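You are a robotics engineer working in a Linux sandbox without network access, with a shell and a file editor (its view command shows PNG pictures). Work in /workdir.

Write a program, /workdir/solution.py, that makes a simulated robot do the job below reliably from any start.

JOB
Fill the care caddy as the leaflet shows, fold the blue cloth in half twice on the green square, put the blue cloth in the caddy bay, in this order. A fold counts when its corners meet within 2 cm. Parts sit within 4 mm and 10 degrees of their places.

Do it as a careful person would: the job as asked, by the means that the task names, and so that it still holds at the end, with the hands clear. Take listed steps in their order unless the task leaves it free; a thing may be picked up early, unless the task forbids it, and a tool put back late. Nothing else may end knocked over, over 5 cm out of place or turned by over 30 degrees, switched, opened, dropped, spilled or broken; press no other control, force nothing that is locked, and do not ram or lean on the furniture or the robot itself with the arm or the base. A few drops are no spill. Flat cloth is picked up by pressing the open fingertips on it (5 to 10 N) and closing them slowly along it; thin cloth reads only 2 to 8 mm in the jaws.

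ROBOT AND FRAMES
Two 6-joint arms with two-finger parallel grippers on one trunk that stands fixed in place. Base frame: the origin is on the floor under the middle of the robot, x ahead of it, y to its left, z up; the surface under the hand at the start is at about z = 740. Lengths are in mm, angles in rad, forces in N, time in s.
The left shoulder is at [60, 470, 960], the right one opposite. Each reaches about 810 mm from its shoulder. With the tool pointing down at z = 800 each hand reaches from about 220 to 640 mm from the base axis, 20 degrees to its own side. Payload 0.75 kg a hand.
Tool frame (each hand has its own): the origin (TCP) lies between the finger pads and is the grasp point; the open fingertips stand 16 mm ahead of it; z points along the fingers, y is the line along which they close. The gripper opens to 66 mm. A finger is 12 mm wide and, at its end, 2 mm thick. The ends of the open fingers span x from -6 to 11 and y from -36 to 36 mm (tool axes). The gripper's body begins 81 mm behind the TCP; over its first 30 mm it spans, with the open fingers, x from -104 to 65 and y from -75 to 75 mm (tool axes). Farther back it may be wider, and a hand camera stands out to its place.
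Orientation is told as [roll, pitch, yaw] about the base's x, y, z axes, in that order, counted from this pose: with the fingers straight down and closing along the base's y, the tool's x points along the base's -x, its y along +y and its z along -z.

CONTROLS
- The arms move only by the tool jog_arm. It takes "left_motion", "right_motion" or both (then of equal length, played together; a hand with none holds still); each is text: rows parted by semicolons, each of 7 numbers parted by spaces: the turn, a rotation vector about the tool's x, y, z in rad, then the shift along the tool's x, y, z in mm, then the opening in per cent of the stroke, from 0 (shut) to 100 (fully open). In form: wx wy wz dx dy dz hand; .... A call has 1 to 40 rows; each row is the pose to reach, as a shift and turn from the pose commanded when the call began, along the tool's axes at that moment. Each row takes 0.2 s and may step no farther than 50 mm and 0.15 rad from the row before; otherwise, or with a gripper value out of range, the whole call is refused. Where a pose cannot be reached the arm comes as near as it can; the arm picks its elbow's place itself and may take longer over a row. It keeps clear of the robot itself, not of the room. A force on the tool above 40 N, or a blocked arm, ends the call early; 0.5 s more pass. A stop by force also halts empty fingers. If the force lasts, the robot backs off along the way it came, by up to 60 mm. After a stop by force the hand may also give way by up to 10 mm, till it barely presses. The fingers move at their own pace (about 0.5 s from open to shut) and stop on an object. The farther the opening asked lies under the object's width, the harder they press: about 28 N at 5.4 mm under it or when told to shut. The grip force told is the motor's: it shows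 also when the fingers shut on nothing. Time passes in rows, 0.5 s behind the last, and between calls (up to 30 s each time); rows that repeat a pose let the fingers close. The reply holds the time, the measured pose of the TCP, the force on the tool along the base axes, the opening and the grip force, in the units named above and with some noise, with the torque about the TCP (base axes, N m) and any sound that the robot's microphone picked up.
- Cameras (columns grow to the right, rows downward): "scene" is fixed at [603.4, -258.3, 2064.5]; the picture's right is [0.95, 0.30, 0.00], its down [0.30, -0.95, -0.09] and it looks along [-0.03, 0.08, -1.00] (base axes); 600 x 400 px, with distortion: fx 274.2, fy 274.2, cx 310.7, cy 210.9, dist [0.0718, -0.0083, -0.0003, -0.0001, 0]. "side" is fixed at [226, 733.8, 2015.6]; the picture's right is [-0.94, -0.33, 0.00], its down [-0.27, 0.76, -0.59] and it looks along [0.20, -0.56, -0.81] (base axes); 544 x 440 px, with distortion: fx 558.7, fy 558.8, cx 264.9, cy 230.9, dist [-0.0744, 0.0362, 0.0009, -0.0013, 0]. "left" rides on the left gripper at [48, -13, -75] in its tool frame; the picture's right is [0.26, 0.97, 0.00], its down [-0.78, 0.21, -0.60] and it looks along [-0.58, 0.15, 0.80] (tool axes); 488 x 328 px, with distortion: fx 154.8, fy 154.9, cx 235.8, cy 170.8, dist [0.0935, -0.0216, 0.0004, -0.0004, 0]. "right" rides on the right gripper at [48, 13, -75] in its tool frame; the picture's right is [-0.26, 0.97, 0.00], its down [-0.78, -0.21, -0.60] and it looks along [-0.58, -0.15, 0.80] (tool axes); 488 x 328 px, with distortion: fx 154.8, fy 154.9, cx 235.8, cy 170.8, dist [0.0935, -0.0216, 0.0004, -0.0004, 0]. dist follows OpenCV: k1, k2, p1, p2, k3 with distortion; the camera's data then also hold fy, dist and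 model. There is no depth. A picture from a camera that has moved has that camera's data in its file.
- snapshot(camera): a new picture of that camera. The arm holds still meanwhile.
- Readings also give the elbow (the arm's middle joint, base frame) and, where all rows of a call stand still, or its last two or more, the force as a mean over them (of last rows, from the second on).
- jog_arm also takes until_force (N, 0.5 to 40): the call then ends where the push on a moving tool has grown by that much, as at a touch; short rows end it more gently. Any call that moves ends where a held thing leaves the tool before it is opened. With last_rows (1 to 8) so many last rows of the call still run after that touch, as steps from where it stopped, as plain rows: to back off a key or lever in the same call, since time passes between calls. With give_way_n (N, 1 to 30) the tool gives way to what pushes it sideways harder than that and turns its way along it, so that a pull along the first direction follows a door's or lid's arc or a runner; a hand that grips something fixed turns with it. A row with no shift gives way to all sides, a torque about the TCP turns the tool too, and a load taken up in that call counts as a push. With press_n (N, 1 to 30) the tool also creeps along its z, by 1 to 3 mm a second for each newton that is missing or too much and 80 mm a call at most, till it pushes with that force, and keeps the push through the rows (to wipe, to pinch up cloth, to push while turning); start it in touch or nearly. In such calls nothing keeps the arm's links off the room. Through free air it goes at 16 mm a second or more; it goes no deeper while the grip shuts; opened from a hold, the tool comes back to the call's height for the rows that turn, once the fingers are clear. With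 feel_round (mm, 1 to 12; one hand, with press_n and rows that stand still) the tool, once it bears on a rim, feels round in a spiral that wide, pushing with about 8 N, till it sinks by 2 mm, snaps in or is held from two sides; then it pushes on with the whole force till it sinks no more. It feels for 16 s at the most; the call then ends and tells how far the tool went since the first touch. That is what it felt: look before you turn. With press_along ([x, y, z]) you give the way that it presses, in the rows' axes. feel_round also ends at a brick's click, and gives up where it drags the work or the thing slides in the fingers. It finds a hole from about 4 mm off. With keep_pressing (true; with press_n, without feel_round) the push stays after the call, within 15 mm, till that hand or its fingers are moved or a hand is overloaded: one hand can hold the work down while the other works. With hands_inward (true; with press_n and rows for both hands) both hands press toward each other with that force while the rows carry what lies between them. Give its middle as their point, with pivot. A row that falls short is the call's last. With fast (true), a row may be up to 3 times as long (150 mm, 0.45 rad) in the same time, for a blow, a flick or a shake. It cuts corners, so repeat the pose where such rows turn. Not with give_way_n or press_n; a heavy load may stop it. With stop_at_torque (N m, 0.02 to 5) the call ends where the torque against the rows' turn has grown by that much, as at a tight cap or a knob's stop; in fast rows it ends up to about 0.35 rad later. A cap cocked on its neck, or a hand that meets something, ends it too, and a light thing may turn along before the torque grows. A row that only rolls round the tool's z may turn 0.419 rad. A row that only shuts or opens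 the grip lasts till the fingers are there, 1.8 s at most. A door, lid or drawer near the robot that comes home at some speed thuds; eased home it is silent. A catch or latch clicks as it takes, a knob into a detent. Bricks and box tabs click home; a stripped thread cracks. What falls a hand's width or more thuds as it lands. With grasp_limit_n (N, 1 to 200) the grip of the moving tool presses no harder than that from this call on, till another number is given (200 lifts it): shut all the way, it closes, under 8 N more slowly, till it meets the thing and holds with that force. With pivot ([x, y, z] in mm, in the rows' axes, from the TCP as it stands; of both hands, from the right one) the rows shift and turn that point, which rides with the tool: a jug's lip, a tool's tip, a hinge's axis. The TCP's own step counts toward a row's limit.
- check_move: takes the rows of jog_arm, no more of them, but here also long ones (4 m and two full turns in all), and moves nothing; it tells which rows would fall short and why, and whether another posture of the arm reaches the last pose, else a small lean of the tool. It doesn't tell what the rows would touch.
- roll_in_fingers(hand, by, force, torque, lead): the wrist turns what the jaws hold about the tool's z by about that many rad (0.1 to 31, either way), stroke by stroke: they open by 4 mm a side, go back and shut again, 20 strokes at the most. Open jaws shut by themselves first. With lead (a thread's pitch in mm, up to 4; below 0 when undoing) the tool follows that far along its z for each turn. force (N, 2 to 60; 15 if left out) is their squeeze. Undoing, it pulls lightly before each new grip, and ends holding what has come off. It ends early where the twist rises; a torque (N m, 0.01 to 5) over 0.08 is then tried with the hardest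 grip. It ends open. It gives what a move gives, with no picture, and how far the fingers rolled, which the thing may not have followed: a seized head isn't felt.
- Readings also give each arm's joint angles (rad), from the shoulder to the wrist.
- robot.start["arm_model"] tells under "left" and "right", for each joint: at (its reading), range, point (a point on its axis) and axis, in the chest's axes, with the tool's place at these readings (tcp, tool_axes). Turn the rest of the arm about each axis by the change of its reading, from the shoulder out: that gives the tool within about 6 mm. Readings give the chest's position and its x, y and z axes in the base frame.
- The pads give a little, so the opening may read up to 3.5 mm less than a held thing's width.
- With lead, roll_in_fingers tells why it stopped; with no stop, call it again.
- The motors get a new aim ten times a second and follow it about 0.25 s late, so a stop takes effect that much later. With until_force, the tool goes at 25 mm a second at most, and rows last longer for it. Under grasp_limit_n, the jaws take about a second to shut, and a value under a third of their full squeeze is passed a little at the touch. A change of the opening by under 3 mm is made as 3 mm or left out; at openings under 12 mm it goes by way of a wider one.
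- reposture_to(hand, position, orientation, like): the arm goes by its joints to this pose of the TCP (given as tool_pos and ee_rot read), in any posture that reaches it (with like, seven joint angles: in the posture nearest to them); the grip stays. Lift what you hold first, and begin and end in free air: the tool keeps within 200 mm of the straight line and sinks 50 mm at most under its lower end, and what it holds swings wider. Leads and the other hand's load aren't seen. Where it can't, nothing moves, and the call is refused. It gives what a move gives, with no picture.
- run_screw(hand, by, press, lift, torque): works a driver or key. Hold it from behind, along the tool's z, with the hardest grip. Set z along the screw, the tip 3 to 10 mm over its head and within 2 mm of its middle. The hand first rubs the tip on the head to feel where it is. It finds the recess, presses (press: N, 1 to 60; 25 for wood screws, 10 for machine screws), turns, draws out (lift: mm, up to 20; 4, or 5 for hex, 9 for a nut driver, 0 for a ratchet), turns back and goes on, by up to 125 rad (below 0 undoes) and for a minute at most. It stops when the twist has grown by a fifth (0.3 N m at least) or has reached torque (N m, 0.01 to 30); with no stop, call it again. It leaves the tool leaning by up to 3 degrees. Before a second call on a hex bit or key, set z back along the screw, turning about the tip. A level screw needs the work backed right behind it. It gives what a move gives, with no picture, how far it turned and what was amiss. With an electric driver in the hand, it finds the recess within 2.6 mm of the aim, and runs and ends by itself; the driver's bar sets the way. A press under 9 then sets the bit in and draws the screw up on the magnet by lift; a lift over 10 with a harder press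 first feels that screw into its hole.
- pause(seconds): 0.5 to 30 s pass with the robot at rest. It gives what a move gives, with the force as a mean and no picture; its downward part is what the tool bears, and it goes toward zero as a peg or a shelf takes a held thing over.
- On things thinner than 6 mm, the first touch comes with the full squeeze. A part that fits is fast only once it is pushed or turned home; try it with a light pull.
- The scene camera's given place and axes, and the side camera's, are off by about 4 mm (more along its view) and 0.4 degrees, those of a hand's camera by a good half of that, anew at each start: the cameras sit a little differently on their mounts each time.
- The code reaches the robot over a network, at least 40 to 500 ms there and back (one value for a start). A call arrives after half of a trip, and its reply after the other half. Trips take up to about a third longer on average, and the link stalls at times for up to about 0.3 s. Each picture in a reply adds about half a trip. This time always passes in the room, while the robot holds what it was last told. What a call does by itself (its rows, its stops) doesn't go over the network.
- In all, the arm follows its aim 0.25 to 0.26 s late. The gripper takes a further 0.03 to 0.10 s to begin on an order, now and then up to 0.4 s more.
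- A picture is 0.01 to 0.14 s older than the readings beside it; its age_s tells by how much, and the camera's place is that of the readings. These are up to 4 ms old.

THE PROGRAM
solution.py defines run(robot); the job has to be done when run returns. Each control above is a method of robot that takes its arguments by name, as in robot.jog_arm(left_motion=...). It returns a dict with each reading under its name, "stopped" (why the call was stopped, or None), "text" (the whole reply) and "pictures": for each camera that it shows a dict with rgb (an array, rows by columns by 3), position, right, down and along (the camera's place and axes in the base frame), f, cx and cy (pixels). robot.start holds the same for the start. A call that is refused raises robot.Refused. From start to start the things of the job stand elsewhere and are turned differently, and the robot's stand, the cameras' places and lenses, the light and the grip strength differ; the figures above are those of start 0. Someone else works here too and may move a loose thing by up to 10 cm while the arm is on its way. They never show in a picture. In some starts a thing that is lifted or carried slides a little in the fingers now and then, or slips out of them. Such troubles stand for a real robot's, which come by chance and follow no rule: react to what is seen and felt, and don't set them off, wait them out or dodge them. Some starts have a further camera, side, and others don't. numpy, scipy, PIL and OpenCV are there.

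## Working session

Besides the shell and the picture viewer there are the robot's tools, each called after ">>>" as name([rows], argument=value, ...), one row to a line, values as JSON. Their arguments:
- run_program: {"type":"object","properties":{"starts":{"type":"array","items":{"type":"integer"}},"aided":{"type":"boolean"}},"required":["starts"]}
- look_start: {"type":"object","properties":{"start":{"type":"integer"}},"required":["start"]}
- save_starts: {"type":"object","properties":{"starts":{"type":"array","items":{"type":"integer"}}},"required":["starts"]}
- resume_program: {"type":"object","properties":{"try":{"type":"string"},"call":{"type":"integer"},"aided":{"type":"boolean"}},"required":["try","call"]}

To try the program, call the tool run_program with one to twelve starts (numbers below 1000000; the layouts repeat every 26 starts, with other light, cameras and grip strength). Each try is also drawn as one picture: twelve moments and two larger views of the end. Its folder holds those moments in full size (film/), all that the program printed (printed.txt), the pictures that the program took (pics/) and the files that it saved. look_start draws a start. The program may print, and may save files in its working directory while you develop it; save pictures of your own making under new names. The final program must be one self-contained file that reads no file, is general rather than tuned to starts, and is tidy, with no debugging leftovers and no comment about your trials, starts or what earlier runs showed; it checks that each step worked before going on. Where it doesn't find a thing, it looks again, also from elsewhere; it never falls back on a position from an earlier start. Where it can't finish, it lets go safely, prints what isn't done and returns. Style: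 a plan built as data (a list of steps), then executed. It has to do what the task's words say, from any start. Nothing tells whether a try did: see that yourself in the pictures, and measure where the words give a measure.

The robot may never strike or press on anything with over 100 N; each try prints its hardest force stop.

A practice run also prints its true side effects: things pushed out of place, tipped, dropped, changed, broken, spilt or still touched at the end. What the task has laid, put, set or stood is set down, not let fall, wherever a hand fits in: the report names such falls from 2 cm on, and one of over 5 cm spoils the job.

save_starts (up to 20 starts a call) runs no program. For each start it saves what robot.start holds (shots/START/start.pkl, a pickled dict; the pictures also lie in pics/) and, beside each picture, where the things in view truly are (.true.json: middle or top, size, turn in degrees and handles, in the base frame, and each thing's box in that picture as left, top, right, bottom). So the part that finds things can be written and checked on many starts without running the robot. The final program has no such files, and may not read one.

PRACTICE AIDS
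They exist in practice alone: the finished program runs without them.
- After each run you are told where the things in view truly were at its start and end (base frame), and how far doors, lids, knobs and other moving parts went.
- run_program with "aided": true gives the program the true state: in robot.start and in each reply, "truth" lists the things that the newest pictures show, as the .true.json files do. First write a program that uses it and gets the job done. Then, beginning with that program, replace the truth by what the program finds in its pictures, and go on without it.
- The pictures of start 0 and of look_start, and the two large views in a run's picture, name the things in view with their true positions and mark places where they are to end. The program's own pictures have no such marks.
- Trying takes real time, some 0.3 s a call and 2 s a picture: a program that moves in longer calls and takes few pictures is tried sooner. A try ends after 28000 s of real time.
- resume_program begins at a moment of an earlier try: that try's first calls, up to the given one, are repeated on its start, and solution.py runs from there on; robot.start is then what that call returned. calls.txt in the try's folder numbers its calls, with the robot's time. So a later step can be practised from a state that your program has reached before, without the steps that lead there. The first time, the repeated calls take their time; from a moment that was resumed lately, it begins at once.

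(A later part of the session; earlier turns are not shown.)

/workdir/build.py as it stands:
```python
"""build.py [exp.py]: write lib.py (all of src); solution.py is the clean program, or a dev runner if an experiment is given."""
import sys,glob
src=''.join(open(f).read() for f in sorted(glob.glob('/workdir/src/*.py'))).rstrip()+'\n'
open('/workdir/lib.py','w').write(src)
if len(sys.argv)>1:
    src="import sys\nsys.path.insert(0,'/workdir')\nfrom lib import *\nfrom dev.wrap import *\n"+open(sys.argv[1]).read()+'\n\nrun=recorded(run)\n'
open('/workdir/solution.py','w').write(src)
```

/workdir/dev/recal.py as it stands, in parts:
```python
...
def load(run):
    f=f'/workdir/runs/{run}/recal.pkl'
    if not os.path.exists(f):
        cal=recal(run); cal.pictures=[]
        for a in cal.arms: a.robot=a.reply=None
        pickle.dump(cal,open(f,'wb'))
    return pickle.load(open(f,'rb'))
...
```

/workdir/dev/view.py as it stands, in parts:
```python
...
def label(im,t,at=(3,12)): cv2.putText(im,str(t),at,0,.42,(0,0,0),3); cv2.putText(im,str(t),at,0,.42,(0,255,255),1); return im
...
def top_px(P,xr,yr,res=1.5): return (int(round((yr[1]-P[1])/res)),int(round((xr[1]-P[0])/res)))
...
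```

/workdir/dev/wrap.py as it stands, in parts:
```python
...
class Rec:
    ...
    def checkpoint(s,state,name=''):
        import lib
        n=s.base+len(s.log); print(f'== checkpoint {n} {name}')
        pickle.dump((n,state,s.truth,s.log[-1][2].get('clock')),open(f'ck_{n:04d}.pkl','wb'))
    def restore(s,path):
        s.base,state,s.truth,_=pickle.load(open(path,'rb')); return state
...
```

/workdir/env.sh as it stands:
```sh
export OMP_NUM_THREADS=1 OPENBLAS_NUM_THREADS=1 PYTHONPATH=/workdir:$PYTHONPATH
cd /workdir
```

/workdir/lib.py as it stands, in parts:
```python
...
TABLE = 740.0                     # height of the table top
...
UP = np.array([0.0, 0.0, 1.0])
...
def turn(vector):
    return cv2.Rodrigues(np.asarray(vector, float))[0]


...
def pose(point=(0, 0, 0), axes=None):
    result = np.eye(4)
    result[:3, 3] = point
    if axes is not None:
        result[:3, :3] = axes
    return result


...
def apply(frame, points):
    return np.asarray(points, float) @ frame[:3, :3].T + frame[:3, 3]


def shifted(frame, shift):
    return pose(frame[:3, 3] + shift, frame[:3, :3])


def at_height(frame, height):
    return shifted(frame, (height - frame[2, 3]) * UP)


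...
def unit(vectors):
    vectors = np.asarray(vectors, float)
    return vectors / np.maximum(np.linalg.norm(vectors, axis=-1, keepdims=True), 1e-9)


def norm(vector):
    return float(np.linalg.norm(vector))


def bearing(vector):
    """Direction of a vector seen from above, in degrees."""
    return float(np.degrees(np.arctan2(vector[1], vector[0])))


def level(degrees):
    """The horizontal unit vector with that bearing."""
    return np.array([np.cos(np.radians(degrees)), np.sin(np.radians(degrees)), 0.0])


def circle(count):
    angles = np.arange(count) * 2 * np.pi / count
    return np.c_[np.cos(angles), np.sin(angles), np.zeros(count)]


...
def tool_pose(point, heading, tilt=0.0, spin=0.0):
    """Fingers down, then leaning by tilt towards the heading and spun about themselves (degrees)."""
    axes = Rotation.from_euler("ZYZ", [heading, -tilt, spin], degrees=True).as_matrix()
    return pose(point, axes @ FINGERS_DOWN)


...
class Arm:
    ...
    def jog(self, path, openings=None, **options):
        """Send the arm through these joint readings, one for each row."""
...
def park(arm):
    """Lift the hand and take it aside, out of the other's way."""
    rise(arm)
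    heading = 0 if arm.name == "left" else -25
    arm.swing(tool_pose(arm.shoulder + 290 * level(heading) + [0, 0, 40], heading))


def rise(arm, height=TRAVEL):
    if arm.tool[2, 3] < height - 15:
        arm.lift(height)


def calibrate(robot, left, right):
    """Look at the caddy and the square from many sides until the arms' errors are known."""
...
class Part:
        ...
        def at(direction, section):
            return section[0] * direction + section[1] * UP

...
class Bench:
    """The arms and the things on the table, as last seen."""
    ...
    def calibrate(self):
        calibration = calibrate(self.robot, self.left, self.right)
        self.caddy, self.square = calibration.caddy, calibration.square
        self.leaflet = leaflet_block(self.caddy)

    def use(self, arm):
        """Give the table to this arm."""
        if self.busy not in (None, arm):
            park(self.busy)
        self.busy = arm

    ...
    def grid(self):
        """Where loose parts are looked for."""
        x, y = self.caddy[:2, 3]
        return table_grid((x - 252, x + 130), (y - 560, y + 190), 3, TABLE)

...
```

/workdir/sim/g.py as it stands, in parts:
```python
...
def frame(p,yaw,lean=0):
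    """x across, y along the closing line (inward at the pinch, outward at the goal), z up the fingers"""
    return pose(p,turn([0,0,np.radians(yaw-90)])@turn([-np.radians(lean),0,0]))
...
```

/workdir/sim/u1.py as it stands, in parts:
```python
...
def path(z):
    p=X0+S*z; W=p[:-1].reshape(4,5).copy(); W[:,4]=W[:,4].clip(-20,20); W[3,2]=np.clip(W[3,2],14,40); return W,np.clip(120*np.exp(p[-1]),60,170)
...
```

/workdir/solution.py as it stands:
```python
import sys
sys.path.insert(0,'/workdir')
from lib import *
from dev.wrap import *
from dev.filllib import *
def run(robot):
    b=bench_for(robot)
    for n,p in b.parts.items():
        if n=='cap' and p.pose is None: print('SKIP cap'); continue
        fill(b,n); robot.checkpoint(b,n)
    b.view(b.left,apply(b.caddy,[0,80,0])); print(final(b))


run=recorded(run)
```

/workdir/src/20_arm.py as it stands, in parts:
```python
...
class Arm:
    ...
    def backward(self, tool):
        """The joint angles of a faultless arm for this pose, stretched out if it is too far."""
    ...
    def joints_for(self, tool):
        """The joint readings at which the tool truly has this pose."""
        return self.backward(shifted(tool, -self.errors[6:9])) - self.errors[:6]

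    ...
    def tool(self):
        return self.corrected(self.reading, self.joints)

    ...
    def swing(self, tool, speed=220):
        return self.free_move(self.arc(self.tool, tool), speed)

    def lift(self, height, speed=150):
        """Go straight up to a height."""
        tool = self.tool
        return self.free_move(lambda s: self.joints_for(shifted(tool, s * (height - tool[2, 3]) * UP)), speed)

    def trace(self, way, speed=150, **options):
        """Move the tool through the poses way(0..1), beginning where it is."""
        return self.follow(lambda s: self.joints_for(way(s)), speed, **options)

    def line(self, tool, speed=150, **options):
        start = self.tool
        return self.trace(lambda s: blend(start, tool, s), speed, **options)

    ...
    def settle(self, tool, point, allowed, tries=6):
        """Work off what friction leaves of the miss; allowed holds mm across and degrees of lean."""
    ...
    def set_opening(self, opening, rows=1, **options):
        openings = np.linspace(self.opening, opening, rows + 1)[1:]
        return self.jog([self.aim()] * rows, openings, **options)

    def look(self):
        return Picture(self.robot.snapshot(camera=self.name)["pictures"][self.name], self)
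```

```bash
cd /workdir; . ./env.sh; cat > dev/fold.py <<'E'
from dev.view import *
import pickle,os
TIP=np.array([2,0,16.])
def flat(v): return unit(np.asarray(v,float)*[1,1,0])
def near(a,b): return b+(a-b+180)%360-180
def ri(a): return np.round(a).astype(int).tolist()
def tipped(w,flip):
    """w: x, y, z of the fingertips, bearing of the closing line, lean of the tool's back towards that bearing"""
    axes=turn(level(w[3]+90)*np.radians(w[4]))@tool_pose((0,0,0),w[3]+90,0,180*flip)[:3,:3]
    return pose(w[:3]-axes@TIP,axes)
def polyline(ws,f):
    ws=np.array(ws); t=np.cumsum([0]+[max(norm(b[:3]-a[:3]),norm(b[3:]-a[3:])*1.5,1) for a,b in zip(ws,ws[1:])]); t/=t[-1]
    return lambda u: tipped(np.array([np.interp(u,t,v) for v in ws.T]),f)
def world(fr,w,ref):
    o,x,y=fr; sg=np.sign(np.cross(x,y)[2]); return np.r_[(o+w[0]*x+w[1]*y)[:2],TABLE+w[2],near(bearing(x)+sg*w[3],ref),w[4]]
def rel(fr,c): o,x,y=fr; return ri(np.array([(c-o)@x,(c-o)@y,c[...,2]-TABLE]).T)
def enh(im):
    l=cv2.cvtColor(im,cv2.COLOR_BGR2LAB).astype(np.float32); b=(im[...,0].astype(int)-im[...,1])>20
    if b.sum()>100: m=np.median(l[...,0][b]); l[...,0]=np.where(b,(l[...,0]-m)*3+140,l[...,0])
    return cv2.cvtColor(l.clip(0,255).astype(np.uint8),cv2.COLOR_LAB2BGR)
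class Lab:
    def __init__(s,robot,ck=None):
        s.robot=robot; s.shots=[]; s.data=[]; s.start=int(os.getcwd().split('start')[-1])
        if ck: s.b,s.off,s.order=robot.restore(ck); s.b.robot=s.b.left.robot=s.b.right.robot=robot
        else:
            s.b=Bench(robot); s.b.calibrate(); s.b.use(s.b.right); park(s.b.left); s.order=None
            s.off=(s.b.square[:3,3]-robot.truth['green square']['top'])*[1,1,0]
        s.R=s.b.right; sq=s.b.square[:3,3]; s.centre=np.array([max(sq[0]-125,450),min(sq[1]+115,-480),TABLE])
    def ck(s,name=''): s.robot.checkpoint((s.b,s.off,s.order),name)
    @property
    def truth(s): return s.robot.truth['blue cloth']
    def known(s): return np.array(s.truth['own_corners'])+s.off
    def now(s,tag=''):
        p=s.R.look(); c=s.known(); s.shots.append((tag,p,None,c,s.truth['top_z'])); s.data.append(('see',c)); return c
    def over(s,tag,at=None):
        R=s.R; at=s.known().mean(0) if at is None else at; R.opening=66; rise(R,830); R.swing(tool_pose([at[0]-75,at[1],1060],0,-3)); c=s.now(tag); p=s.shots[-1][1]
        xr,yr=(at[0]-190,at[0]+190),(at[1]-190,at[1]+190); im=enh(top(p,xr,yr,2))
        for k,q in enumerate(c): cv2.circle(im,top_px(q,xr,yr,2),2,(0,0,255),1)
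        s.shots[-1]=(tag,p,label(im,f'{s.start} {tag}'),c,s.truth['top_z']); return c
    def tip(s): return apply(s.R.tool,TIP)
    def flip_for(s,ws):
        R=s.R
        def worst(f):
            way=polyline(ws,f); T=[way(u) for u in np.linspace(0,1,41)]; J=np.array([R.joints_for(t) for t in T])
            return min(min(map(R.slack,T)),30)-abs(J[:,5]).max()-1000*(abs(np.diff(J,axis=0)).max()>1.2)
        f=max((0,1),key=worst); return f,worst(f)
    def press(s,T,W,force,lean=.4):
        R=s.R; R.opening=W; R.swing(shifted(T,[0,0,35])); R.line(T,90); R.settle(T,TIP,(2.5,lean),3); R.set_opening(W,8,press_n=force)
    def take(s,c,inw,f,inner=34,outer=-10,tilt=2,force=7):
        R=s.R; W=inner-outer; T=tipped(np.r_[(c+(outer+W/2)*inw)[:2],TABLE+8+abs(tilt),bearing(inw),-tilt],f)
        s.press(T,W,force); S=R.command; t=np.arange(1,11)/10; s.info='in %.0f'%((s.tip()-c)@inw+W/2)
        R.jog([R.backward(shifted(S,inw*W/2*min(1,u+.1)*1.15)) for u in t],W*(1-t),press_n=force)
        s.data.append(('take',s.tip(),inw,R.width)); return R.width>.8
    def go(s,ws,f,speed):
        ws=[np.r_[s.tip(),ws[0][3:]],*ws[1:]]; ok=s.R.trace(polyline(ws,f),speed); s.data.append(('go',np.array(ws),speed,s.tip())); return ok
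    def let_go(s,opening=30):
        R=s.R; s.data.append(('free',s.tip())); R.set_opening(opening,1); R.line(shifted(R.tool,-60*R.tool[:3,2]),80)
    def carry(s,c0,inw,frame,W,tag,speed=85,last=85,track=True,**grip):
        R=s.R; fr=frame(s.known()); ws=[np.r_[c0+grip.get('inner',34)*inw,bearing(inw),-grip.get('tilt',2)]]
        for w in W: ws.append(world(fr,w,ws[-1][3]))
        f,sl=s.flip_for(ws); ok=s.take(c0,inw,f,**grip); s.w=R.width; s.sl=sl
        if not ok: print(' ',tag,'EMPTY',R.width); s.let_go(40); return None
        if track:
            s.go(ws[:-1],f,speed); c=s.now(tag+' high'); print('  ',tag,s.info,'w',s.w,R.width,'slack %.0f'%sl,'high',rel(fr,c[s.order]))
            e=world(frame(c),W[-1],ws[-2][3]); s.go([ws[-2],e],f,last); R.settle(tipped(e,f),TIP,(2,3),2)
            c=s.now(tag+' held'); print('    tip',rel(fr,s.tip()),'held',rel(fr,c[s.order]))
        else: s.go(ws,f,speed)
        s.let_go(); c=s.over(tag); print('    end',rel(fr,c[s.order]),'top',s.truth['top_z']-TABLE); return c
    def slide(s,p,q,closing,turn_by):
        R=s.R; ws=[np.r_[p[:2],TABLE+9,closing,0],np.r_[q[:2],TABLE+9,closing+turn_by,0]]; f,_=s.flip_for(ws); s.press(tipped(ws[0],f),60,5,.6)
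        R.line(at_height(tipped(ws[1],f),R.tool[2,3]),60,press_n=5); R.lift(800,100)
    def onto_square(s):
        s.robot.snapshot(camera='scene'); c=s.known()
        for k in range(3):
            mid=c.mean(0); yaw=(bearing(c[0]-c[1])+45)%90-45; d=(s.centre-mid)*[1,1,0]
            if norm(d)<25 and abs(yaw)<8: break
            if norm(d)<25: d=level(-90)
            lead=max((yaw+90*j for j in range(4)),key=lambda a:level(a)@d)
            s.slide(mid+100*level(lead),s.centre+100*level(lead-yaw),lead+90,-yaw); c=s.over('slid',s.centre)
        s.data.append(('flat',c)); return c
    def name(s):
        c=s.known(); far=np.argsort(-c[:,0]); A,B=sorted(far[:2],key=lambda k:-c[k,1]); D,C=sorted(far[2:],key=lambda k:-c[k,1]); s.order=[A,D,B,C]; return c
    def frame1(s,c):
        A,D,B,C=s.order; y=flat(c[D]-c[C]); return (c[C]+c[D])/2*[1,1,0]+[0,0,TABLE],np.cross(y,UP),y
    def gaps1(s):
        A,D,B,C=s.order; c=s.known(); o,x,y=s.frame1(c); return [ri([d@x,d@y]) for d in(c[A]-c[D],c[B]-c[C])]
    def first(s,W,tag='one',**kw):
        for t in range(2):
            c=s.name(); A,D,B,C=s.order; c=s.carry(c[A],flat(c[C]-c[A]),s.frame1,W,tag,**kw)
            if c is not None: return c
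            s.over('again')
    def second(s,W,tag='two',**kw):
        A,D,B,C=s.order
        for t in range(2):
            c=s.known(); u=flat(c[D]-c[C]); v=np.cross(u,UP); inw=unit(v-u); fr=lambda c:((c[B]+c[C])/2*[1,1,0]+[0,0,TABLE],u,v)
            c=s.carry((c[A]+c[D])/2,inw,fr,W,tag,**{'inner':44,'outer':-16,'tilt':4,**kw})
            if c is not None: return c
            s.over('again')
    def spread(s): c=s.known(); return np.linalg.norm(c[:,None,:2]-c[None,:,:2],axis=2).max()
    def stray(s):
        """the corner that is out of a flat square, and where it belongs"""
        c=s.known(); opts=[]
        for k in range(4):
            a,o,b=c[(k+1)%4],c[(k+2)%4],c[(k+3)%4]; opts.append((abs(norm(a-o)-279)+abs(norm(b-o)-279)+abs(norm(a-b)-394),k,a+b-o))
        return min(opts,key=lambda t:t[0])
    def unfold(s):
        A,D,B,C=s.order; c=s.known(); o,x,y=s.frame1(c)
        s.carry(c[A],unit(x-y),s.frame1,[[65,-9,141,342,2],[188,12,86,319,-12],[244,0,101,384,3],[300,150,30,415,3]],'undo',129,track=False,tilt=0)
        for k in range(3):
            bad,j,home=s.stray(); c=s.known(); d=(home-c[j])*[1,1,0]
            if bad<40 and norm(d)<18 and s.truth['top_z']<TABLE+14: return True
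            if bad>70 or norm(d)<18: return False
            n=unit(d); out=flat(home-c[(j+2)%4]); inw=-(out-2*(out@n)*n); fr=(c[j]*[1,1,0]+[0,0,TABLE],n,np.cross(UP,n)); L=norm(d); a=bearing(inw)-bearing(n); e=near(bearing(out)-bearing(n),a)
            s.carry(c[j],inw,lambda c:fr,[[L*.3,0,30+L*.35,a,0],[L*.7,0,30+L*.35,e,0],[L-10*np.cos(np.radians(e)),-10*np.sin(np.radians(e)),18,e,10]],'fix',110,track=False,tilt=0 if c[j,2]>TABLE+2 else 2)
        return False
    def save(s):
        ims=[t[2] for t in s.shots if t[2] is not None]; ims and grid(ims,6,'shots.png'); pickle.dump((s.shots,s.data),open('shots.pkl','wb'))
def run_lab(f,ck=None):
    def run(robot):
        lab=Lab(robot,ck(int(os.getcwd().split('start')[-1])) if callable(ck) else ck)
        try: f(lab)
        finally: lab.save()
    return run
def variant(first): return int(os.path.basename(os.getcwd())[:3])-first
def sheet(pattern,want,cols=6,out='/workdir/v/a.png',sc=1,limit=36):
    import glob
    ims=[t[2] for r in sorted(glob.glob(f'/workdir/runs/{pattern}/shots.pkl')) for t in pickle.load(open(r,'rb'))[0] if t[2] is not None and t[0].startswith(want)]
    grid(ims[:limit],cols,out,sc)
E
cat > exp/fold1.py <<'E'
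from dev.fold import *
P={'S':([[114,-6,102,141,-11],[-35,-29,69,198,-13],[21,34,140,228,4],[33,109,74,127,-20],[13,118,24,131,12]],170),
'H':([[192,73,118,212,11],[75,-42,119,222,-12],[-14,-6,152,179,2],[18,100,83,140,20],[19,127,19,122,17]],80),
'M':([[140,5,87,205,0],[20,-25,95,205,-15],[30,40,140,190,0],[40,112,80,135,0],[18,124,18,128,20]],110)}
def main(s):
    s.onto_square(); s.ck('flat')
    for t in range(6):
        n='SHM'[(t+s.start)%3]; W,speed=P[n]; s.first(W,'one'+n,speed=speed); s.ck('one'); print(n,s.order[0],s.gaps1(),s.truth['top_z']-TABLE)
        if t==5 or not s.unfold(): break
        s.onto_square()
run=run_lab(main)
E
python build.py exp/fold1.py; python -c "import solution"
```

```text
(no output)
```

>>> run_program(starts=[1,5,7,8,18,19,24,27,44], aided=true)

```text
start 1: the program ran to its end; ended at 275 s after 107 calls; force stops 0; side effects: none; picture: runs/044_start1/film.png
truly, at the start (base frame, mm): grease tub middle [318.0, 280.0, 764.0], turned 23.0 degrees; oil bottle middle [314.0, 113.0, 785.0], turned -151.0 degrees; red nozzle brush middle [277.0, -146.0, 793.0], turned -61.0 degrees; yellow nozzle brush middle [325.0, -76.0, 793.0], turned -124.0 degrees; purple nozzle brush middle [327.0, 33.0, 793.0], turned -76.0 degrees; grease tub lid middle [275.0, 195.0, 746.0], turned 81.0 degrees; oil bottle cap middle [294.0, -17.0, 749.0], turned 88.0 degrees; blue cloth middle [452.0, -188.0, 741.0], its own corners [[265.0, -106.0, 741.0], [363.0, -365.0, 741.0], [630.0, -271.0, 741.0], [529.0, -8.0, 743.0]], 100% lying open; green square top [527.0, -515.0, 740.0], turned 90.0 degrees; caddy bay top [462.0, 100.0, 744.0], turned 90.0 degrees; care caddy middle [462.0, 155.0, 750.0], turned -90.0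 degrees
truly, at the end (base frame, mm): grease tub middle [318.0, 280.0, 764.0], turned 23.0 degrees; oil bottle middle [314.0, 113.0, 785.0], turned -151.0 degrees; red nozzle brush middle [277.0, -146.0, 793.0], turned -61.0 degrees; yellow nozzle brush middle [325.0, -76.0, 793.0], turned -124.0 degrees; purple nozzle brush middle [327.0, 33.0, 793.0], turned -76.0 degrees; grease tub lid middle [275.0, 195.0, 746.0], turned 81.0 degrees; oil bottle cap middle [294.0, -17.0, 749.0], turned 88.0 degrees; blue cloth middle [507.0, -378.0, 741.0], its own corners [[356.0, -246.0, 741.0], [372.0, -524.0, 741.0], [654.0, -502.0, 743.0], [620.0, -232.0, 753.0]], 100% lying open; green square top [527.0, -515.0, 740.0], turned 90.0 degrees; caddy bay top [462.0, 100.0, 744.0], turned 90.0 degrees; seal tin middle [422.0, 717.0, 750.0], turned -78.0 degrees; fuse carton middle [512.0, 713.0, 750.0], turned -96.0 degrees; care caddy middle [462.0, 155.0, 750.0], turned -90.0 degrees; white spares box right front ear middle [430.0, 820.0, 741.0], turned to -0.0 degrees (shut 90.0, open 0.0)
truly, parts that move: white spares box right front ear turns from 90 (shut) to 0 (open) degrees: -0 at the start, -0 to -0 on the way, -0 at the end
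calibrated on 17 pictures; 85% of the left camera's edges fit, 75% of the right camera's edges fit
H 3 [[17, -21], [31, -9]] 35.0
calls 107 wall 445 cpu 10

start 5: the program ran to its end; ended at 222 s after 84 calls; force stops 0; side effects: none; picture: runs/044_start5/film.png
truly, at the start (base frame, mm): grease tub middle [310.0, 216.0, 764.0], turned 100.0 degrees; oil bottle middle [394.0, -87.0, 785.0], turned 147.0 degrees; red nozzle brush middle [308.0, -87.0, 793.0], turned -75.0 degrees; yellow nozzle brush middle [391.0, -194.0, 793.0], turned -64.0 degrees; purple nozzle brush middle [361.0, 33.0, 793.0], turned -57.0 degrees; grease tub lid middle [294.0, 75.0, 746.0], turned 90.0 degrees; oil bottle cap middle [338.0, -228.0, 749.0], turned 133.0 degrees; blue cloth middle [576.0, -182.0, 741.0], its own corners [[425.0, -46.0, 751.0], [438.0, -324.0, 741.0], [720.0, -314.0, 741.0], [704.0, -33.0, 743.0]], 100% lying open; green square top [577.0, -565.0, 740.0], turned 90.0 degrees; caddy bay top [512.0, 50.0, 744.0], turned 90.0 degrees; care caddy middle [512.0, 105.0, 750.0], turned -90.0 degrees
truly, at the end (base frame, mm): grease tub middle [310.0, 216.0, 764.0], turned 100.0 degrees; oil bottle middle [394.0, -87.0, 785.0], turned 147.0 degrees; red nozzle brush middle [308.0, -87.0, 793.0], turned -75.0 degrees; yellow nozzle brush middle [391.0, -194.0, 793.0], turned -64.0 degrees; purple nozzle brush middle [361.0, 33.0, 793.0], turned -57.0 degrees; grease tub lid middle [294.0, 75.0, 746.0], turned 90.0 degrees; oil bottle cap middle [338.0, -228.0, 749.0], turned 133.0 degrees; blue cloth middle [522.0, -424.0, 741.0], its own corners [[367.0, -294.0, 741.0], [389.0, -572.0, 741.0], [670.0, -551.0, 742.0], [639.0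, -282.0, 754.0]], 100% lying open; green square top [577.0, -565.0, 740.0], turned 90.0 degrees; caddy bay top [512.0, 50.0, 744.0], turned 90.0 degrees; seal tin middle [472.0, 667.0, 750.0], turned -78.0 degrees; fuse carton middle [562.0, 663.0, 750.0], turned -96.0 degrees; white spares box right front ear middle [480.0, 770.0, 741.0], turned to -0.0 degrees (shut 90.0, open 0.0); care caddy middle [512.0, 105.0, 750.0], turned -90.0 degrees; filter cartridge middle [652.0, 668.0, 750.0], turned -90.0 degrees
truly, parts that move: white spares box right front ear turns from 90 (shut) to 0 (open) degrees: -0 at the start, -0 to -0 on the way, -0 at the end
calibrated on 17 pictures; 90% of the left camera's edges fit, 67% of the right camera's edges fit
M 3 [[14, -2], [8, 1]] 16.0
calls 84 wall 389 cpu 9

start 7: the program ran to its end; ended at 190 s after 71 calls; force stops 0; side effects: none; picture: runs/044_start7/film.png
truly, at the start (base frame, mm): grease tub middle [356.0, 228.0, 764.0], turned 39.0 degrees; oil bottle middle [407.0, 60.0, 785.0], turned 23.0 degrees; red nozzle brush middle [392.0, -102.0, 793.0], turned -92.0 degrees; yellow nozzle brush middle [427.0, -226.0, 793.0], turned -94.0 degrees; purple nozzle brush middle [388.0, -36.0, 793.0], turned -79.0 degrees; grease tub lid middle [385.0, 130.0, 746.0], turned -162.0 degrees; oil bottle cap middle [409.0, -152.0, 749.0], turned 113.0 degrees; blue cloth middle [618.0, -195.0, 741.0], its own corners [[468.0, -53.0, 741.0], [476.0, -334.0, 741.0], [759.0, -332.0, 741.0], [752.0, -51.0, 743.0]], 100% lying open; green square top [627.0, -565.0, 740.0], turned 90.0 degrees; caddy bay top [562.0, 50.0, 744.0], turned 90.0 degrees; care caddy middle [562.0, 105.0, 750.0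], turned -90.0 degrees
truly, at the end (base frame, mm): grease tub middle [356.0, 228.0, 764.0], turned 39.0 degrees; oil bottle middle [407.0, 60.0, 785.0], turned 23.0 degrees; red nozzle brush middle [392.0, -102.0, 793.0], turned -92.0 degrees; yellow nozzle brush middle [427.0, -226.0, 793.0], turned -94.0 degrees; purple nozzle brush middle [388.0, -36.0, 793.0], turned -79.0 degrees; grease tub lid middle [385.0, 130.0, 746.0], turned -162.0 degrees; oil bottle cap middle [409.0, -152.0, 749.0], turned 113.0 degrees; blue cloth middle [563.0, -443.0, 746.0], its own corners [[466.0, -410.0, 743.0], [445.0, -567.0, 741.0], [478.0, -507.0, 743.0], [682.0, -360.0, 744.0]], 52% lying open; green square top [627.0, -565.0, 740.0], turned 90.0 degrees; caddy bay top [562.0, 50.0, 744.0], turned 90.0 degrees; seal tin middle [522.0, 667.0, 750.0], turned -78.0 degrees; fuse carton middle [612.0, 663.0, 750.0], turned -96.0 degrees
truly, parts that move: white spares box right front ear turns from 90 (shut) to 0 (open) degrees: -0 at the start, -0 to -0 on the way, -0 at the end
calibrated on 17 pictures; 90% of the left camera's edges fit, 77% of the right camera's edges fit
H 3 [[17, -26], [15, -9]] 36.0
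calls 71 wall 312 cpu 9

start 8: the program ran to its end; ended at 202 s after 69 calls; force stops 0; side effects: wiper is still touched; picture: runs/044_start8/film.png
truly, at the start (base frame, mm): grease tub middle [379.0, 282.0, 764.0], turned 115.0 degrees; oil bottle middle [372.0, -158.0, 785.0], turned 141.0 degrees; red nozzle brush middle [346.0, 0.0, 793.0], turned -84.0 degrees; yellow nozzle brush middle [412.0, -78.0, 793.0], turned -108.0 degrees; purple nozzle brush middle [459.0, -55.0, 793.0], turned -61.0 degrees; grease tub lid middle [375.0, 120.0, 746.0], turned 73.0 degrees; oil bottle cap middle [383.0, 200.0, 749.0], turned 123.0 degrees; blue cloth middle [621.0, -150.0, 741.0], its own corners [[481.0, 2.0, 741.0], [470.0, -280.0, 741.0], [753.0, -295.0, 741.0], [764.0, -15.0, 743.0]], 100% lying open; green square top [627.0, -515.0, 740.0], turned 90.0 degrees; caddy bay top [562.0, 100.0, 744.0], turned 90.0 degrees; care caddy middle [562.0, 155.0, 750.0], turned -90.0 degrees
truly, at the end (base frame, mm): grease tub middle [379.0, 282.0, 764.0], turned 115.0 degrees; oil bottle middle [372.0, -158.0, 785.0], turned 141.0 degrees; red nozzle brush middle [346.0, 0.0, 793.0], turned -84.0 degrees; yellow nozzle brush middle [412.0, -78.0, 793.0], turned -108.0 degrees; purple nozzle brush middle [459.0, -55.0, 793.0], turned -61.0 degrees; grease tub lid middle [375.0, 120.0, 746.0], turned 73.0 degrees; oil bottle cap middle [383.0, 200.0, 749.0], turned 123.0 degrees; blue cloth middle [419.0, -436.0, 745.0], its own corners [[378.0, -281.0, 741.0], [358.0, -562.0, 741.0], [357.0, -570.0, 742.0], [405.0, -336.0, 755.0]], 44% lying open; green square top [627.0, -515.0, 740.0], turned 90.0 degrees; caddy bay top [562.0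, 100.0, 744.0], turned 90.0 degrees; seal tin middle [522.0, 718.0, 750.0], turned -78.0 degrees; care caddy middle [562.0, 155.0, 750.0], turned -90.0 degrees; fuse carton middle [612.0, 713.0, 750.0], turned -96.0 degrees
calibrated on 17 pictures; 78% of the left camera's edges fit, 84% of the right camera's edges fit
M 3 [[23, -20], [-1, -7]] 31.0
Traceback (most recent call last):
  File "/workdir/dev/wrap.py", line 35, in g
  File "/workdir/dev/fold.py", line 121, in run
  File "solution.py", line 13, in main
  File "/workdir/dev/fold.py", line 108, in unfold
  File "/workdir/dev/fold.py", line 67, in carry
  File "/workdir/dev/fold.py", line 55, in go
  File "/workdir/lib.py", line 275, in trace
  File "/workdir/lib.py", line 254, in follow
  File "/workdir/lib.py", line 213, in jog
  File "/workdir/dev/wrap.py", line 10, in call
Refused: row 15 steps farther than a row can; nothing moved
calls 68 wall 354 cpu 9

start 18: the program ran to its end; ended at 200 s after 70 calls; force stops 0; side effects: wiper is still touched; picture: runs/044_start18/film.png
truly, at the start (base frame, mm): grease tub middle [316.0, 222.0, 764.0], turned -99.0 degrees; oil bottle middle [379.0, -41.0, 785.0], turned 152.0 degrees; red nozzle brush middle [286.0, -123.0, 793.0], turned -121.0 degrees; yellow nozzle brush middle [343.0, -230.0, 793.0], turned -63.0 degrees; purple nozzle brush middle [282.0, -62.0, 793.0], turned -103.0 degrees; grease tub lid middle [363.0, 36.0, 746.0], turned 99.0 degrees; oil bottle cap middle [374.0, 186.0, 749.0], turned 131.0 degrees; blue cloth middle [495.0, -223.0, 741.0], its own corners [[364.0, -64.0, 741.0], [336.0, -344.0, 741.0], [618.0, -376.0, 741.0], [645.0, -97.0, 743.0]], 100% lying open; green square top [577.0,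 -565.0, 740.0], turned 90.0 degrees; caddy bay top [512.0, 50.0, 744.0], turned 90.0 degrees; care caddy middle [512.0, 105.0, 750.0], turned -90.0 degrees
truly, at the end (base frame, mm): grease tub middle [316.0, 222.0, 764.0], turned -99.0 degrees; oil bottle middle [379.0, -41.0, 785.0], turned 152.0 degrees; red nozzle brush middle [286.0, -123.0, 793.0], turned -121.0 degrees; yellow nozzle brush middle [343.0, -230.0, 793.0], turned -63.0 degrees; purple nozzle brush middle [282.0, -62.0, 793.0], turned -103.0 degrees; grease tub lid middle [363.0, 36.0, 746.0], turned 99.0 degrees; oil bottle cap middle [374.0, 186.0, 749.0], turned 131.0 degrees; blue cloth middle [368.0, -458.0, 746.0], its own corners [[299.0, -314.0, 741.0], [319.0, -593.0, 741.0], [320.0, -589.0, 743.0], [349.0, -347.0, 745.0]], 43% lying open; green square top [577.0, -565.0, 740.0], turned 90.0 degrees; caddy bay top [512.0, 50.0, 744.0], turned 90.0 degrees; seal tin middle [472.0, 667.0, 750.0], turned -78.0 degrees; fuse carton middle [562.0, 663.0, 750.0], turned -96.0 degrees; white spares box right front ear middle [480.0, 770.0, 741.0], turned to -0.0 degrees (shut 90.0, open 0.0); care caddy middle [512.0, 105.0, 750.0], turned -90.0 degrees; filter cartridge middle [652.0, 668.0, 750.0], turned -90.0 degrees
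truly, parts that move: white spares box right front ear turns from 90 (shut) to 0 (open) degrees: -0 at the start, -0 to -0 on the way, -0 at the end
calibrated on 17 pictures; 86% of the left camera's edges fit, 71% of the right camera's edges fit
S 3 [[29, -11], [1, 4]] 36.0
Traceback (most recent call last):
  File "/workdir/dev/wrap.py", line 35, in g
  File "/workdir/dev/fold.py", line 121, in run
  File "solution.py", line 13, in main
  File "/workdir/dev/fold.py", line 108, in unfold
  File "/workdir/dev/fold.py", line 67, in carry
  File "/workdir/dev/fold.py", line 55, in go
  File "/workdir/lib.py", line 275, in trace
  File "/workdir/lib.py", line 254, in follow
  File "/workdir/lib.py", line 213, in jog
  File "/workdir/dev/wrap.py", line 10, in call
Refused: row 15 steps farther than a row can; nothing moved
calls 69 wall 314 cpu 9

start 19: the program ran to its end; ended at 267 s after 108 calls; force stops 0; side effects: none; picture: runs/044_start19/film.png
truly, at the start (base frame, mm): grease tub middle [412.0, 183.0, 764.0], turned -90.0 degrees; oil bottle middle [428.0, -117.0, 785.0], turned -178.0 degrees; red nozzle brush middle [384.0, -166.0, 793.0], turned -93.0 degrees; yellow nozzle brush middle [333.0, -296.0, 793.0], turned -54.0 degrees; purple nozzle brush middle [458.0, -160.0, 793.0], turned -97.0 degrees; grease tub lid middle [377.0, -13.0, 746.0], turned -131.0 degrees; oil bottle cap middle [388.0, -297.0, 749.0], turned -44.0 degrees; blue cloth middle [571.0, -283.0, 741.0], its own corners [[485.0, -97.0, 741.0], [387.0, -355.0, 741.0], [649.0, -462.0, 741.0], [748.0, -199.0, 743.0]], 100% lying open; green square top [627.0, -615.0, 740.0], turned 90.0 degrees; caddy bay top [562.0, 0.0, 744.0], turned 90.0 degrees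; care caddy middle [562.0, 55.0, 750.0], turned -90.0 degrees
truly, at the end (base frame, mm): grease tub middle [412.0, 183.0, 764.0], turned -90.0 degrees; oil bottle middle [428.0, -117.0, 785.0], turned -178.0 degrees; red nozzle brush middle [384.0, -166.0, 793.0], turned -93.0 degrees; yellow nozzle brush middle [331.0, -298.0, 793.0], turned -59.0 degrees; purple nozzle brush middle [458.0, -160.0, 793.0], turned -97.0 degrees; grease tub lid middle [377.0, -13.0, 746.0], turned -131.0 degrees; oil bottle cap middle [379.0, -302.0, 749.0], turned -147.0 degrees; blue cloth middle [562.0, -480.0, 741.0], its own corners [[431.0, -326.0, 741.0], [409.0, -606.0, 741.0], [691.0, -625.0, 742.0], [685.0, -359.0, 759.0]], 100% lying open; green square top [627.0, -615.0, 740.0], turned 90.0 degrees; caddy bay top [562.0, 0.0, 744.0], turned 90.0 degrees; seal tin middle [522.0, 617.0, 750.0], turned -78.0 degrees; fuse carton middle [612.0, 613.0, 750.0], turned -96.0 degrees; white spares box right front ear middle [530.0, 720.0, 741.0], turned to -0.0 degrees (shut 90.0, open 0.0); white spares box right side middle [622.0, 720.0, 741.0], turned to -0.0 degrees (shut 90.0, open 0.0)
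truly, parts that move: white spares box right front ear turns from 90 (shut) to 0 (open) degrees: -0 at the start, -0 to -0 on the way, -0 at the end; white spares box right side turns from 90 (shut) to 0 (open) degrees: -0 at the start, -0 to -0 on the way, -0 at the end
calibrated on 17 pictures; 88% of the left camera's edges fit, 86% of the right camera's edges fit
H 3 [[36, 12], [-30, 24]] 38.0
calls 108 wall 415 cpu 10

start 24: the program ran to its end; ended at 232 s after 83 calls; force stops 0; side effects: none; picture: runs/044_start24/film.png
truly, at the start (base frame, mm): grease tub middle [373.0, 199.0, 764.0], turned 75.0 degrees; oil bottle middle [365.0, 24.0, 785.0], turned -178.0 degrees; red nozzle brush middle [331.0, -69.0, 793.0], turned -57.0 degrees; yellow nozzle brush middle [345.0, -159.0, 793.0], turned -97.0 degrees; purple nozzle brush middle [284.0, -88.0, 793.0], turned -58.0 degrees; grease tub lid middle [318.0, 100.0, 746.0], turned 104.0 degrees; oil bottle cap middle [329.0, -208.0, 749.0], turned 140.0 degrees; blue cloth middle [506.0, -219.0, 741.0], its own corners [[357.0, -76.0, 741.0], [363.0, -357.0, 741.0], [646.0, -356.0, 741.0], [641.0, -76.0, 743.0]], 100% lying open; green square top [577.0, -565.0, 740.0], turned 90.0 degrees; caddy bay top [512.0, 50.0, 744.0], turned 90.0 degrees; care caddy middle [512.0, 105.0, 750.0], turned -90.0 degrees; caddy leaflet middle [747.0, 32.0, 873.0], turned -91.0 degrees
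truly, at the end (base frame, mm): grease tub middle [373.0, 199.0, 764.0], turned 75.0 degrees; oil bottle middle [365.0, 24.0, 785.0], turned -178.0 degrees; red nozzle brush middle [331.0, -69.0, 793.0], turned -57.0 degrees; yellow nozzle brush middle [345.0, -159.0, 793.0], turned -97.0 degrees; purple nozzle brush middle [284.0, -88.0, 793.0], turned -58.0 degrees; grease tub lid middle [318.0, 100.0, 746.0], turned 104.0 degrees; oil bottle cap middle [329.0, -211.0, 749.0], turned -84.0 degrees; blue cloth middle [549.0, -409.0, 741.0], its own corners [[393.0, -284.0, 741.0], [421.0, -561.0, 741.0], [703.0, -529.0, 741.0], [660.0, -260.0, 754.0]], 100% lying open; green square top [577.0, -565.0, 740.0], turned 90.0 degrees; caddy bay top [512.0, 50.0, 744.0], turned 90.0 degrees; seal tin middle [472.0, 667.0, 750.0], turned -78.0 degrees; fuse carton middle [562.0, 663.0, 750.0], turned -96.0 degrees; care caddy middle [512.0, 105.0, 750.0], turned -90.0 degrees
truly, parts that move: white spares box right front ear turns from 90 (shut) to 0 (open) degrees: -0 at the start, -0 to -0 on the way, -0 at the end
calibrated on 17 pictures; 90% of the left camera's edges fit, 72% of the right camera's edges fit
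S 3 [[-5, -7], [-12, -2]] 20.0
calls 83 wall 394 cpu 9

start 27: the program ran to its end; ended at 293 s after 104 calls; force stops 0; side effects: none; picture: runs/044_start27/film.png
truly, at the start (base frame, mm): grease tub middle [318.0, 280.0, 764.0], turned 23.0 degrees; oil bottle middle [314.0, 113.0, 785.0], turned -151.0 degrees; red nozzle brush middle [277.0, -146.0, 793.0], turned -61.0 degrees; yellow nozzle brush middle [325.0, -76.0, 793.0], turned -124.0 degrees; purple nozzle brush middle [327.0, 33.0, 793.0], turned -76.0 degrees; grease tub lid middle [275.0, 195.0, 746.0], turned 81.0 degrees; oil bottle cap middle [294.0, -17.0, 749.0], turned 88.0 degrees; blue cloth middle [452.0, -188.0, 741.0], its own corners [[265.0, -106.0, 741.0], [363.0, -365.0, 741.0], [630.0, -271.0, 741.0], [529.0, -8.0, 743.0]], 100% lying open; green square top [527.0, -515.0, 740.0], turned 90.0 degrees; caddy bay top [462.0, 100.0, 744.0], turned 90.0 degrees; care caddy middle [462.0, 155.0, 750.0], turned -90.0 degrees
truly, at the end (base frame, mm): grease tub middle [318.0, 280.0, 764.0], turned 23.0 degrees; oil bottle middle [314.0, 113.0, 785.0], turned -151.0 degrees; red nozzle brush middle [277.0, -146.0, 793.0], turned -61.0 degrees; yellow nozzle brush middle [325.0, -76.0, 793.0], turned -124.0 degrees; purple nozzle brush middle [327.0, 33.0, 793.0], turned -76.0 degrees; grease tub lid middle [275.0, 195.0, 746.0], turned 81.0 degrees; oil bottle cap middle [294.0, -17.0, 749.0], turned 88.0 degrees; blue cloth middle [488.0, -418.0, 741.0], its own corners [[319.0, -308.0, 741.0], [375.0, -579.0, 741.0], [641.0, -528.0, 741.0], [583.0, -269.0, 752.0]], 100% lying open; green square top [527.0, -515.0, 740.0], turned 90.0 degrees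; caddy bay top [462.0, 100.0, 744.0], turned 90.0 degrees; care caddy middle [462.0, 155.0, 750.0], turned -90.0 degrees; fuse carton middle [512.0, 713.0, 750.0], turned -96.0 degrees; filter cartridge middle [602.0, 718.0, 750.0], turned -90.0 degrees
truly, parts that move: white spares box right front ear turns from 90 (shut) to 0 (open) degrees: -0 at the start, -0 to -0 on the way, -0 at the end
calibrated on 17 pictures; 89% of the left camera's edges fit, 85% of the right camera's edges fit
S 3 [[13, -8], [-23, 1]] 34.0
calls 104 wall 500 cpu 10

start 44: the program ran to its end; ended at 219 s after 73 calls; force stops 0; side effects: none; picture: runs/044_start44/film.png
truly, at the start (base frame, mm): grease tub middle [316.0, 222.0, 764.0], turned -99.0 degrees; oil bottle middle [379.0, -41.0, 785.0], turned 152.0 degrees; red nozzle brush middle [286.0, -123.0, 793.0], turned -121.0 degrees; yellow nozzle brush middle [343.0, -230.0, 793.0], turned -63.0 degrees; purple nozzle brush middle [282.0, -62.0, 793.0], turned -103.0 degrees; grease tub lid middle [363.0, 36.0, 746.0], turned 99.0 degrees; oil bottle cap middle [374.0, 186.0, 749.0], turned 131.0 degrees; blue cloth middle [495.0, -223.0, 741.0], its own corners [[364.0, -64.0, 741.0], [336.0, -344.0, 741.0], [618.0, -376.0, 741.0], [645.0, -97.0, 743.0]], 100% lying open; green square top [577.0, -565.0, 740.0], turned 90.0 degrees; caddy bay top [512.0, 50.0, 744.0], turned 90.0 degrees; care caddy middle [512.0, 105.0, 750.0], turned -90.0 degrees
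truly, at the end (base frame, mm): grease tub middle [316.0, 222.0, 764.0], turned -99.0 degrees; oil bottle middle [379.0, -41.0, 785.0], turned 152.0 degrees; red nozzle brush middle [286.0, -123.0, 793.0], turned -121.0 degrees; yellow nozzle brush middle [343.0, -230.0, 793.0], turned -63.0 degrees; purple nozzle brush middle [282.0, -62.0, 793.0], turned -103.0 degrees; grease tub lid middle [363.0, 36.0, 746.0], turned 99.0 degrees; oil bottle cap middle [374.0, 186.0, 749.0], turned 131.0 degrees; blue cloth middle [503.0, -402.0, 744.0], its own corners [[362.0, -283.0, 741.0], [405.0, -554.0, 741.0], [519.0, -529.0, 753.0], [623.0, -287.0, 764.0]], 74% lying open; green square top [577.0, -565.0, 740.0], turned 90.0 degrees; caddy bay top [512.0, 50.0, 744.0], turned 90.0 degrees; seal tin middle [472.0, 667.0, 750.0], turned -78.0 degrees; fuse carton middle [562.0, 663.0, 750.0], turned -96.0 degrees; care caddy middle [512.0, 105.0, 750.0], turned -90.0 degrees; filter cartridge middle [652.0, 668.0, 750.0], turned -90.0 degrees
truly, parts that move: white spares box right front ear turns from 90 (shut) to 0 (open) degrees: -0 at the start, -0 to -0 on the way, -0 at the end
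calibrated on 17 pictures; 88% of the left camera's edges fit, 73% of the right camera's edges fit
M 3 [[32, -22], [10, 11]] 36.0
calls 73 wall 370 cpu 9
```

```bash
cd /workdir; . ./env.sh; python -c "
from dev.fold import *
sheet('044_*',('one','undo','fix'),6,sc=.9)"; grep -h -A2 "^   one" runs/044_*/full.txt | cut -c1-130 | grep -v '^--' | head -40
```

```text
   oneH in 31 w 1.8 1.8 slack 28 high [[12, 96, 98], [3, 153, 1], [36, -137, 2], [5, -128, 1]]
    tip [23, 139, 21] held [[14, 138, 33], [-5, 167, 1], [34, -121, 2], [3, -113, 1]]
    end [[13, 147, 4], [-5, 167, 1], [34, -121, 2], [3, -113, 1]] top 35.0
   oneS in 34 w 2.0 2.0 slack 26 high [[52, 110, 90], [3, 152, 1], [5, -125, 3], [4, -129, 1]]
    tip [17, 130, 23] held [[22, 139, 38], [-15, 157, 1], [5, -120, 3], [4, -124, 1]]
    end [[15, 149, 3], [-15, 157, 1], [5, -120, 3], [4, -124, 1]] top 36.0
   oneH in 30 w 2.0 1.6 slack 3 high [[15, 102, 96], [9, 146, 1], [-7, -135, 2], [5, -132, 1]]
    tip [27, 136, 41] held [[26, 139, 51], [11, 150, 1], [-24, -104, 1], [5, -129, 1]]
    end [[47, 161, 1], [11, 150, 1], [-24, -104, 1], [5, -129, 1]] top 38.0
   oneS in 32 w 2.1 1.9 slack 28 high [[31, 104, 85], [8, 151, 1], [-4, -131, 1], [8, -129, 1]]
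    tip [22, 129, 24] held [[10, 125, 34], [6, 151, 1], [-4, -131, 1], [8, -129, 1]]
    end [[2, 144, 1], [7, 151, 1], [-4, -131, 1], [8, -129, 1]] top 20.0
   oneS in 33 w 2.5 2.0 slack 18 high [[49, 114, 95], [5, 155, 1], [-20, -124, 1], [4, -124, 1]]
    tip [20, 132, 28] held [[25, 143, 44], [1, 162, 1], [-21, -119, 1], [2, -120, 1]]
    end [[14, 154, 3], [1, 162, 1], [-21, -119, 1], [2, -120, 1]] top 34.0
   oneM in 35 w 1.8 1.8 slack 28 high [[53, 123, 97], [3, 156, 1], [17, -115, 3], [5, -125, 1]]
    tip [22, 140, 18] held [[31, 153, 33], [-17, 166, 1], [15, -103, 3], [5, -115, 1]]
    end [[17, 147, 3], [-17, 166, 1], [14, -103, 3], [5, -115, 1]] top 36.0
   oneM in 34 w 1.9 1.9 slack 28 high [[39, 108, 104], [5, 151, 1], [17, -132, 3], [7, -130, 1]]
    tip [24, 133, 19] held [[17, 137, 40], [-7, 152, 1], [16, -128, 3], [8, -129, 1]]
    end [[7, 151, 3], [-7, 152, 1], [16, -128, 3], [8, -129, 1]] top 16.0
   oneH in 38 w 2.2 1.9 slack -12 high [[14, 94, 83], [6, 145, 1], [19, -145, 2], [4, -135, 1]]
    tip [24, 131, 20] held [[19, 127, 19], [6, 157, 1], [13, -133, 2], [-1, -124, 1]]
    end [[22, 131, 15], [6, 157, 1], [13, -133, 2], [-1, -124, 1]] top 36.0
   oneM in 37 w 2.0 1.9 slack -1 high [[40, 116, 98], [7, 165, 1], [-4, -124, 2], [-3, -116, 1]]
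    tip [23, 147, 20] held [[25, 153, 35], [-2, 183, 1], [-11, -106, 2], [-11, -99, 1]]
    end [[21, 162, 3], [-2, 183, 1], [-11, -106, 2], [-11, -99, 1]] top 31.0
```

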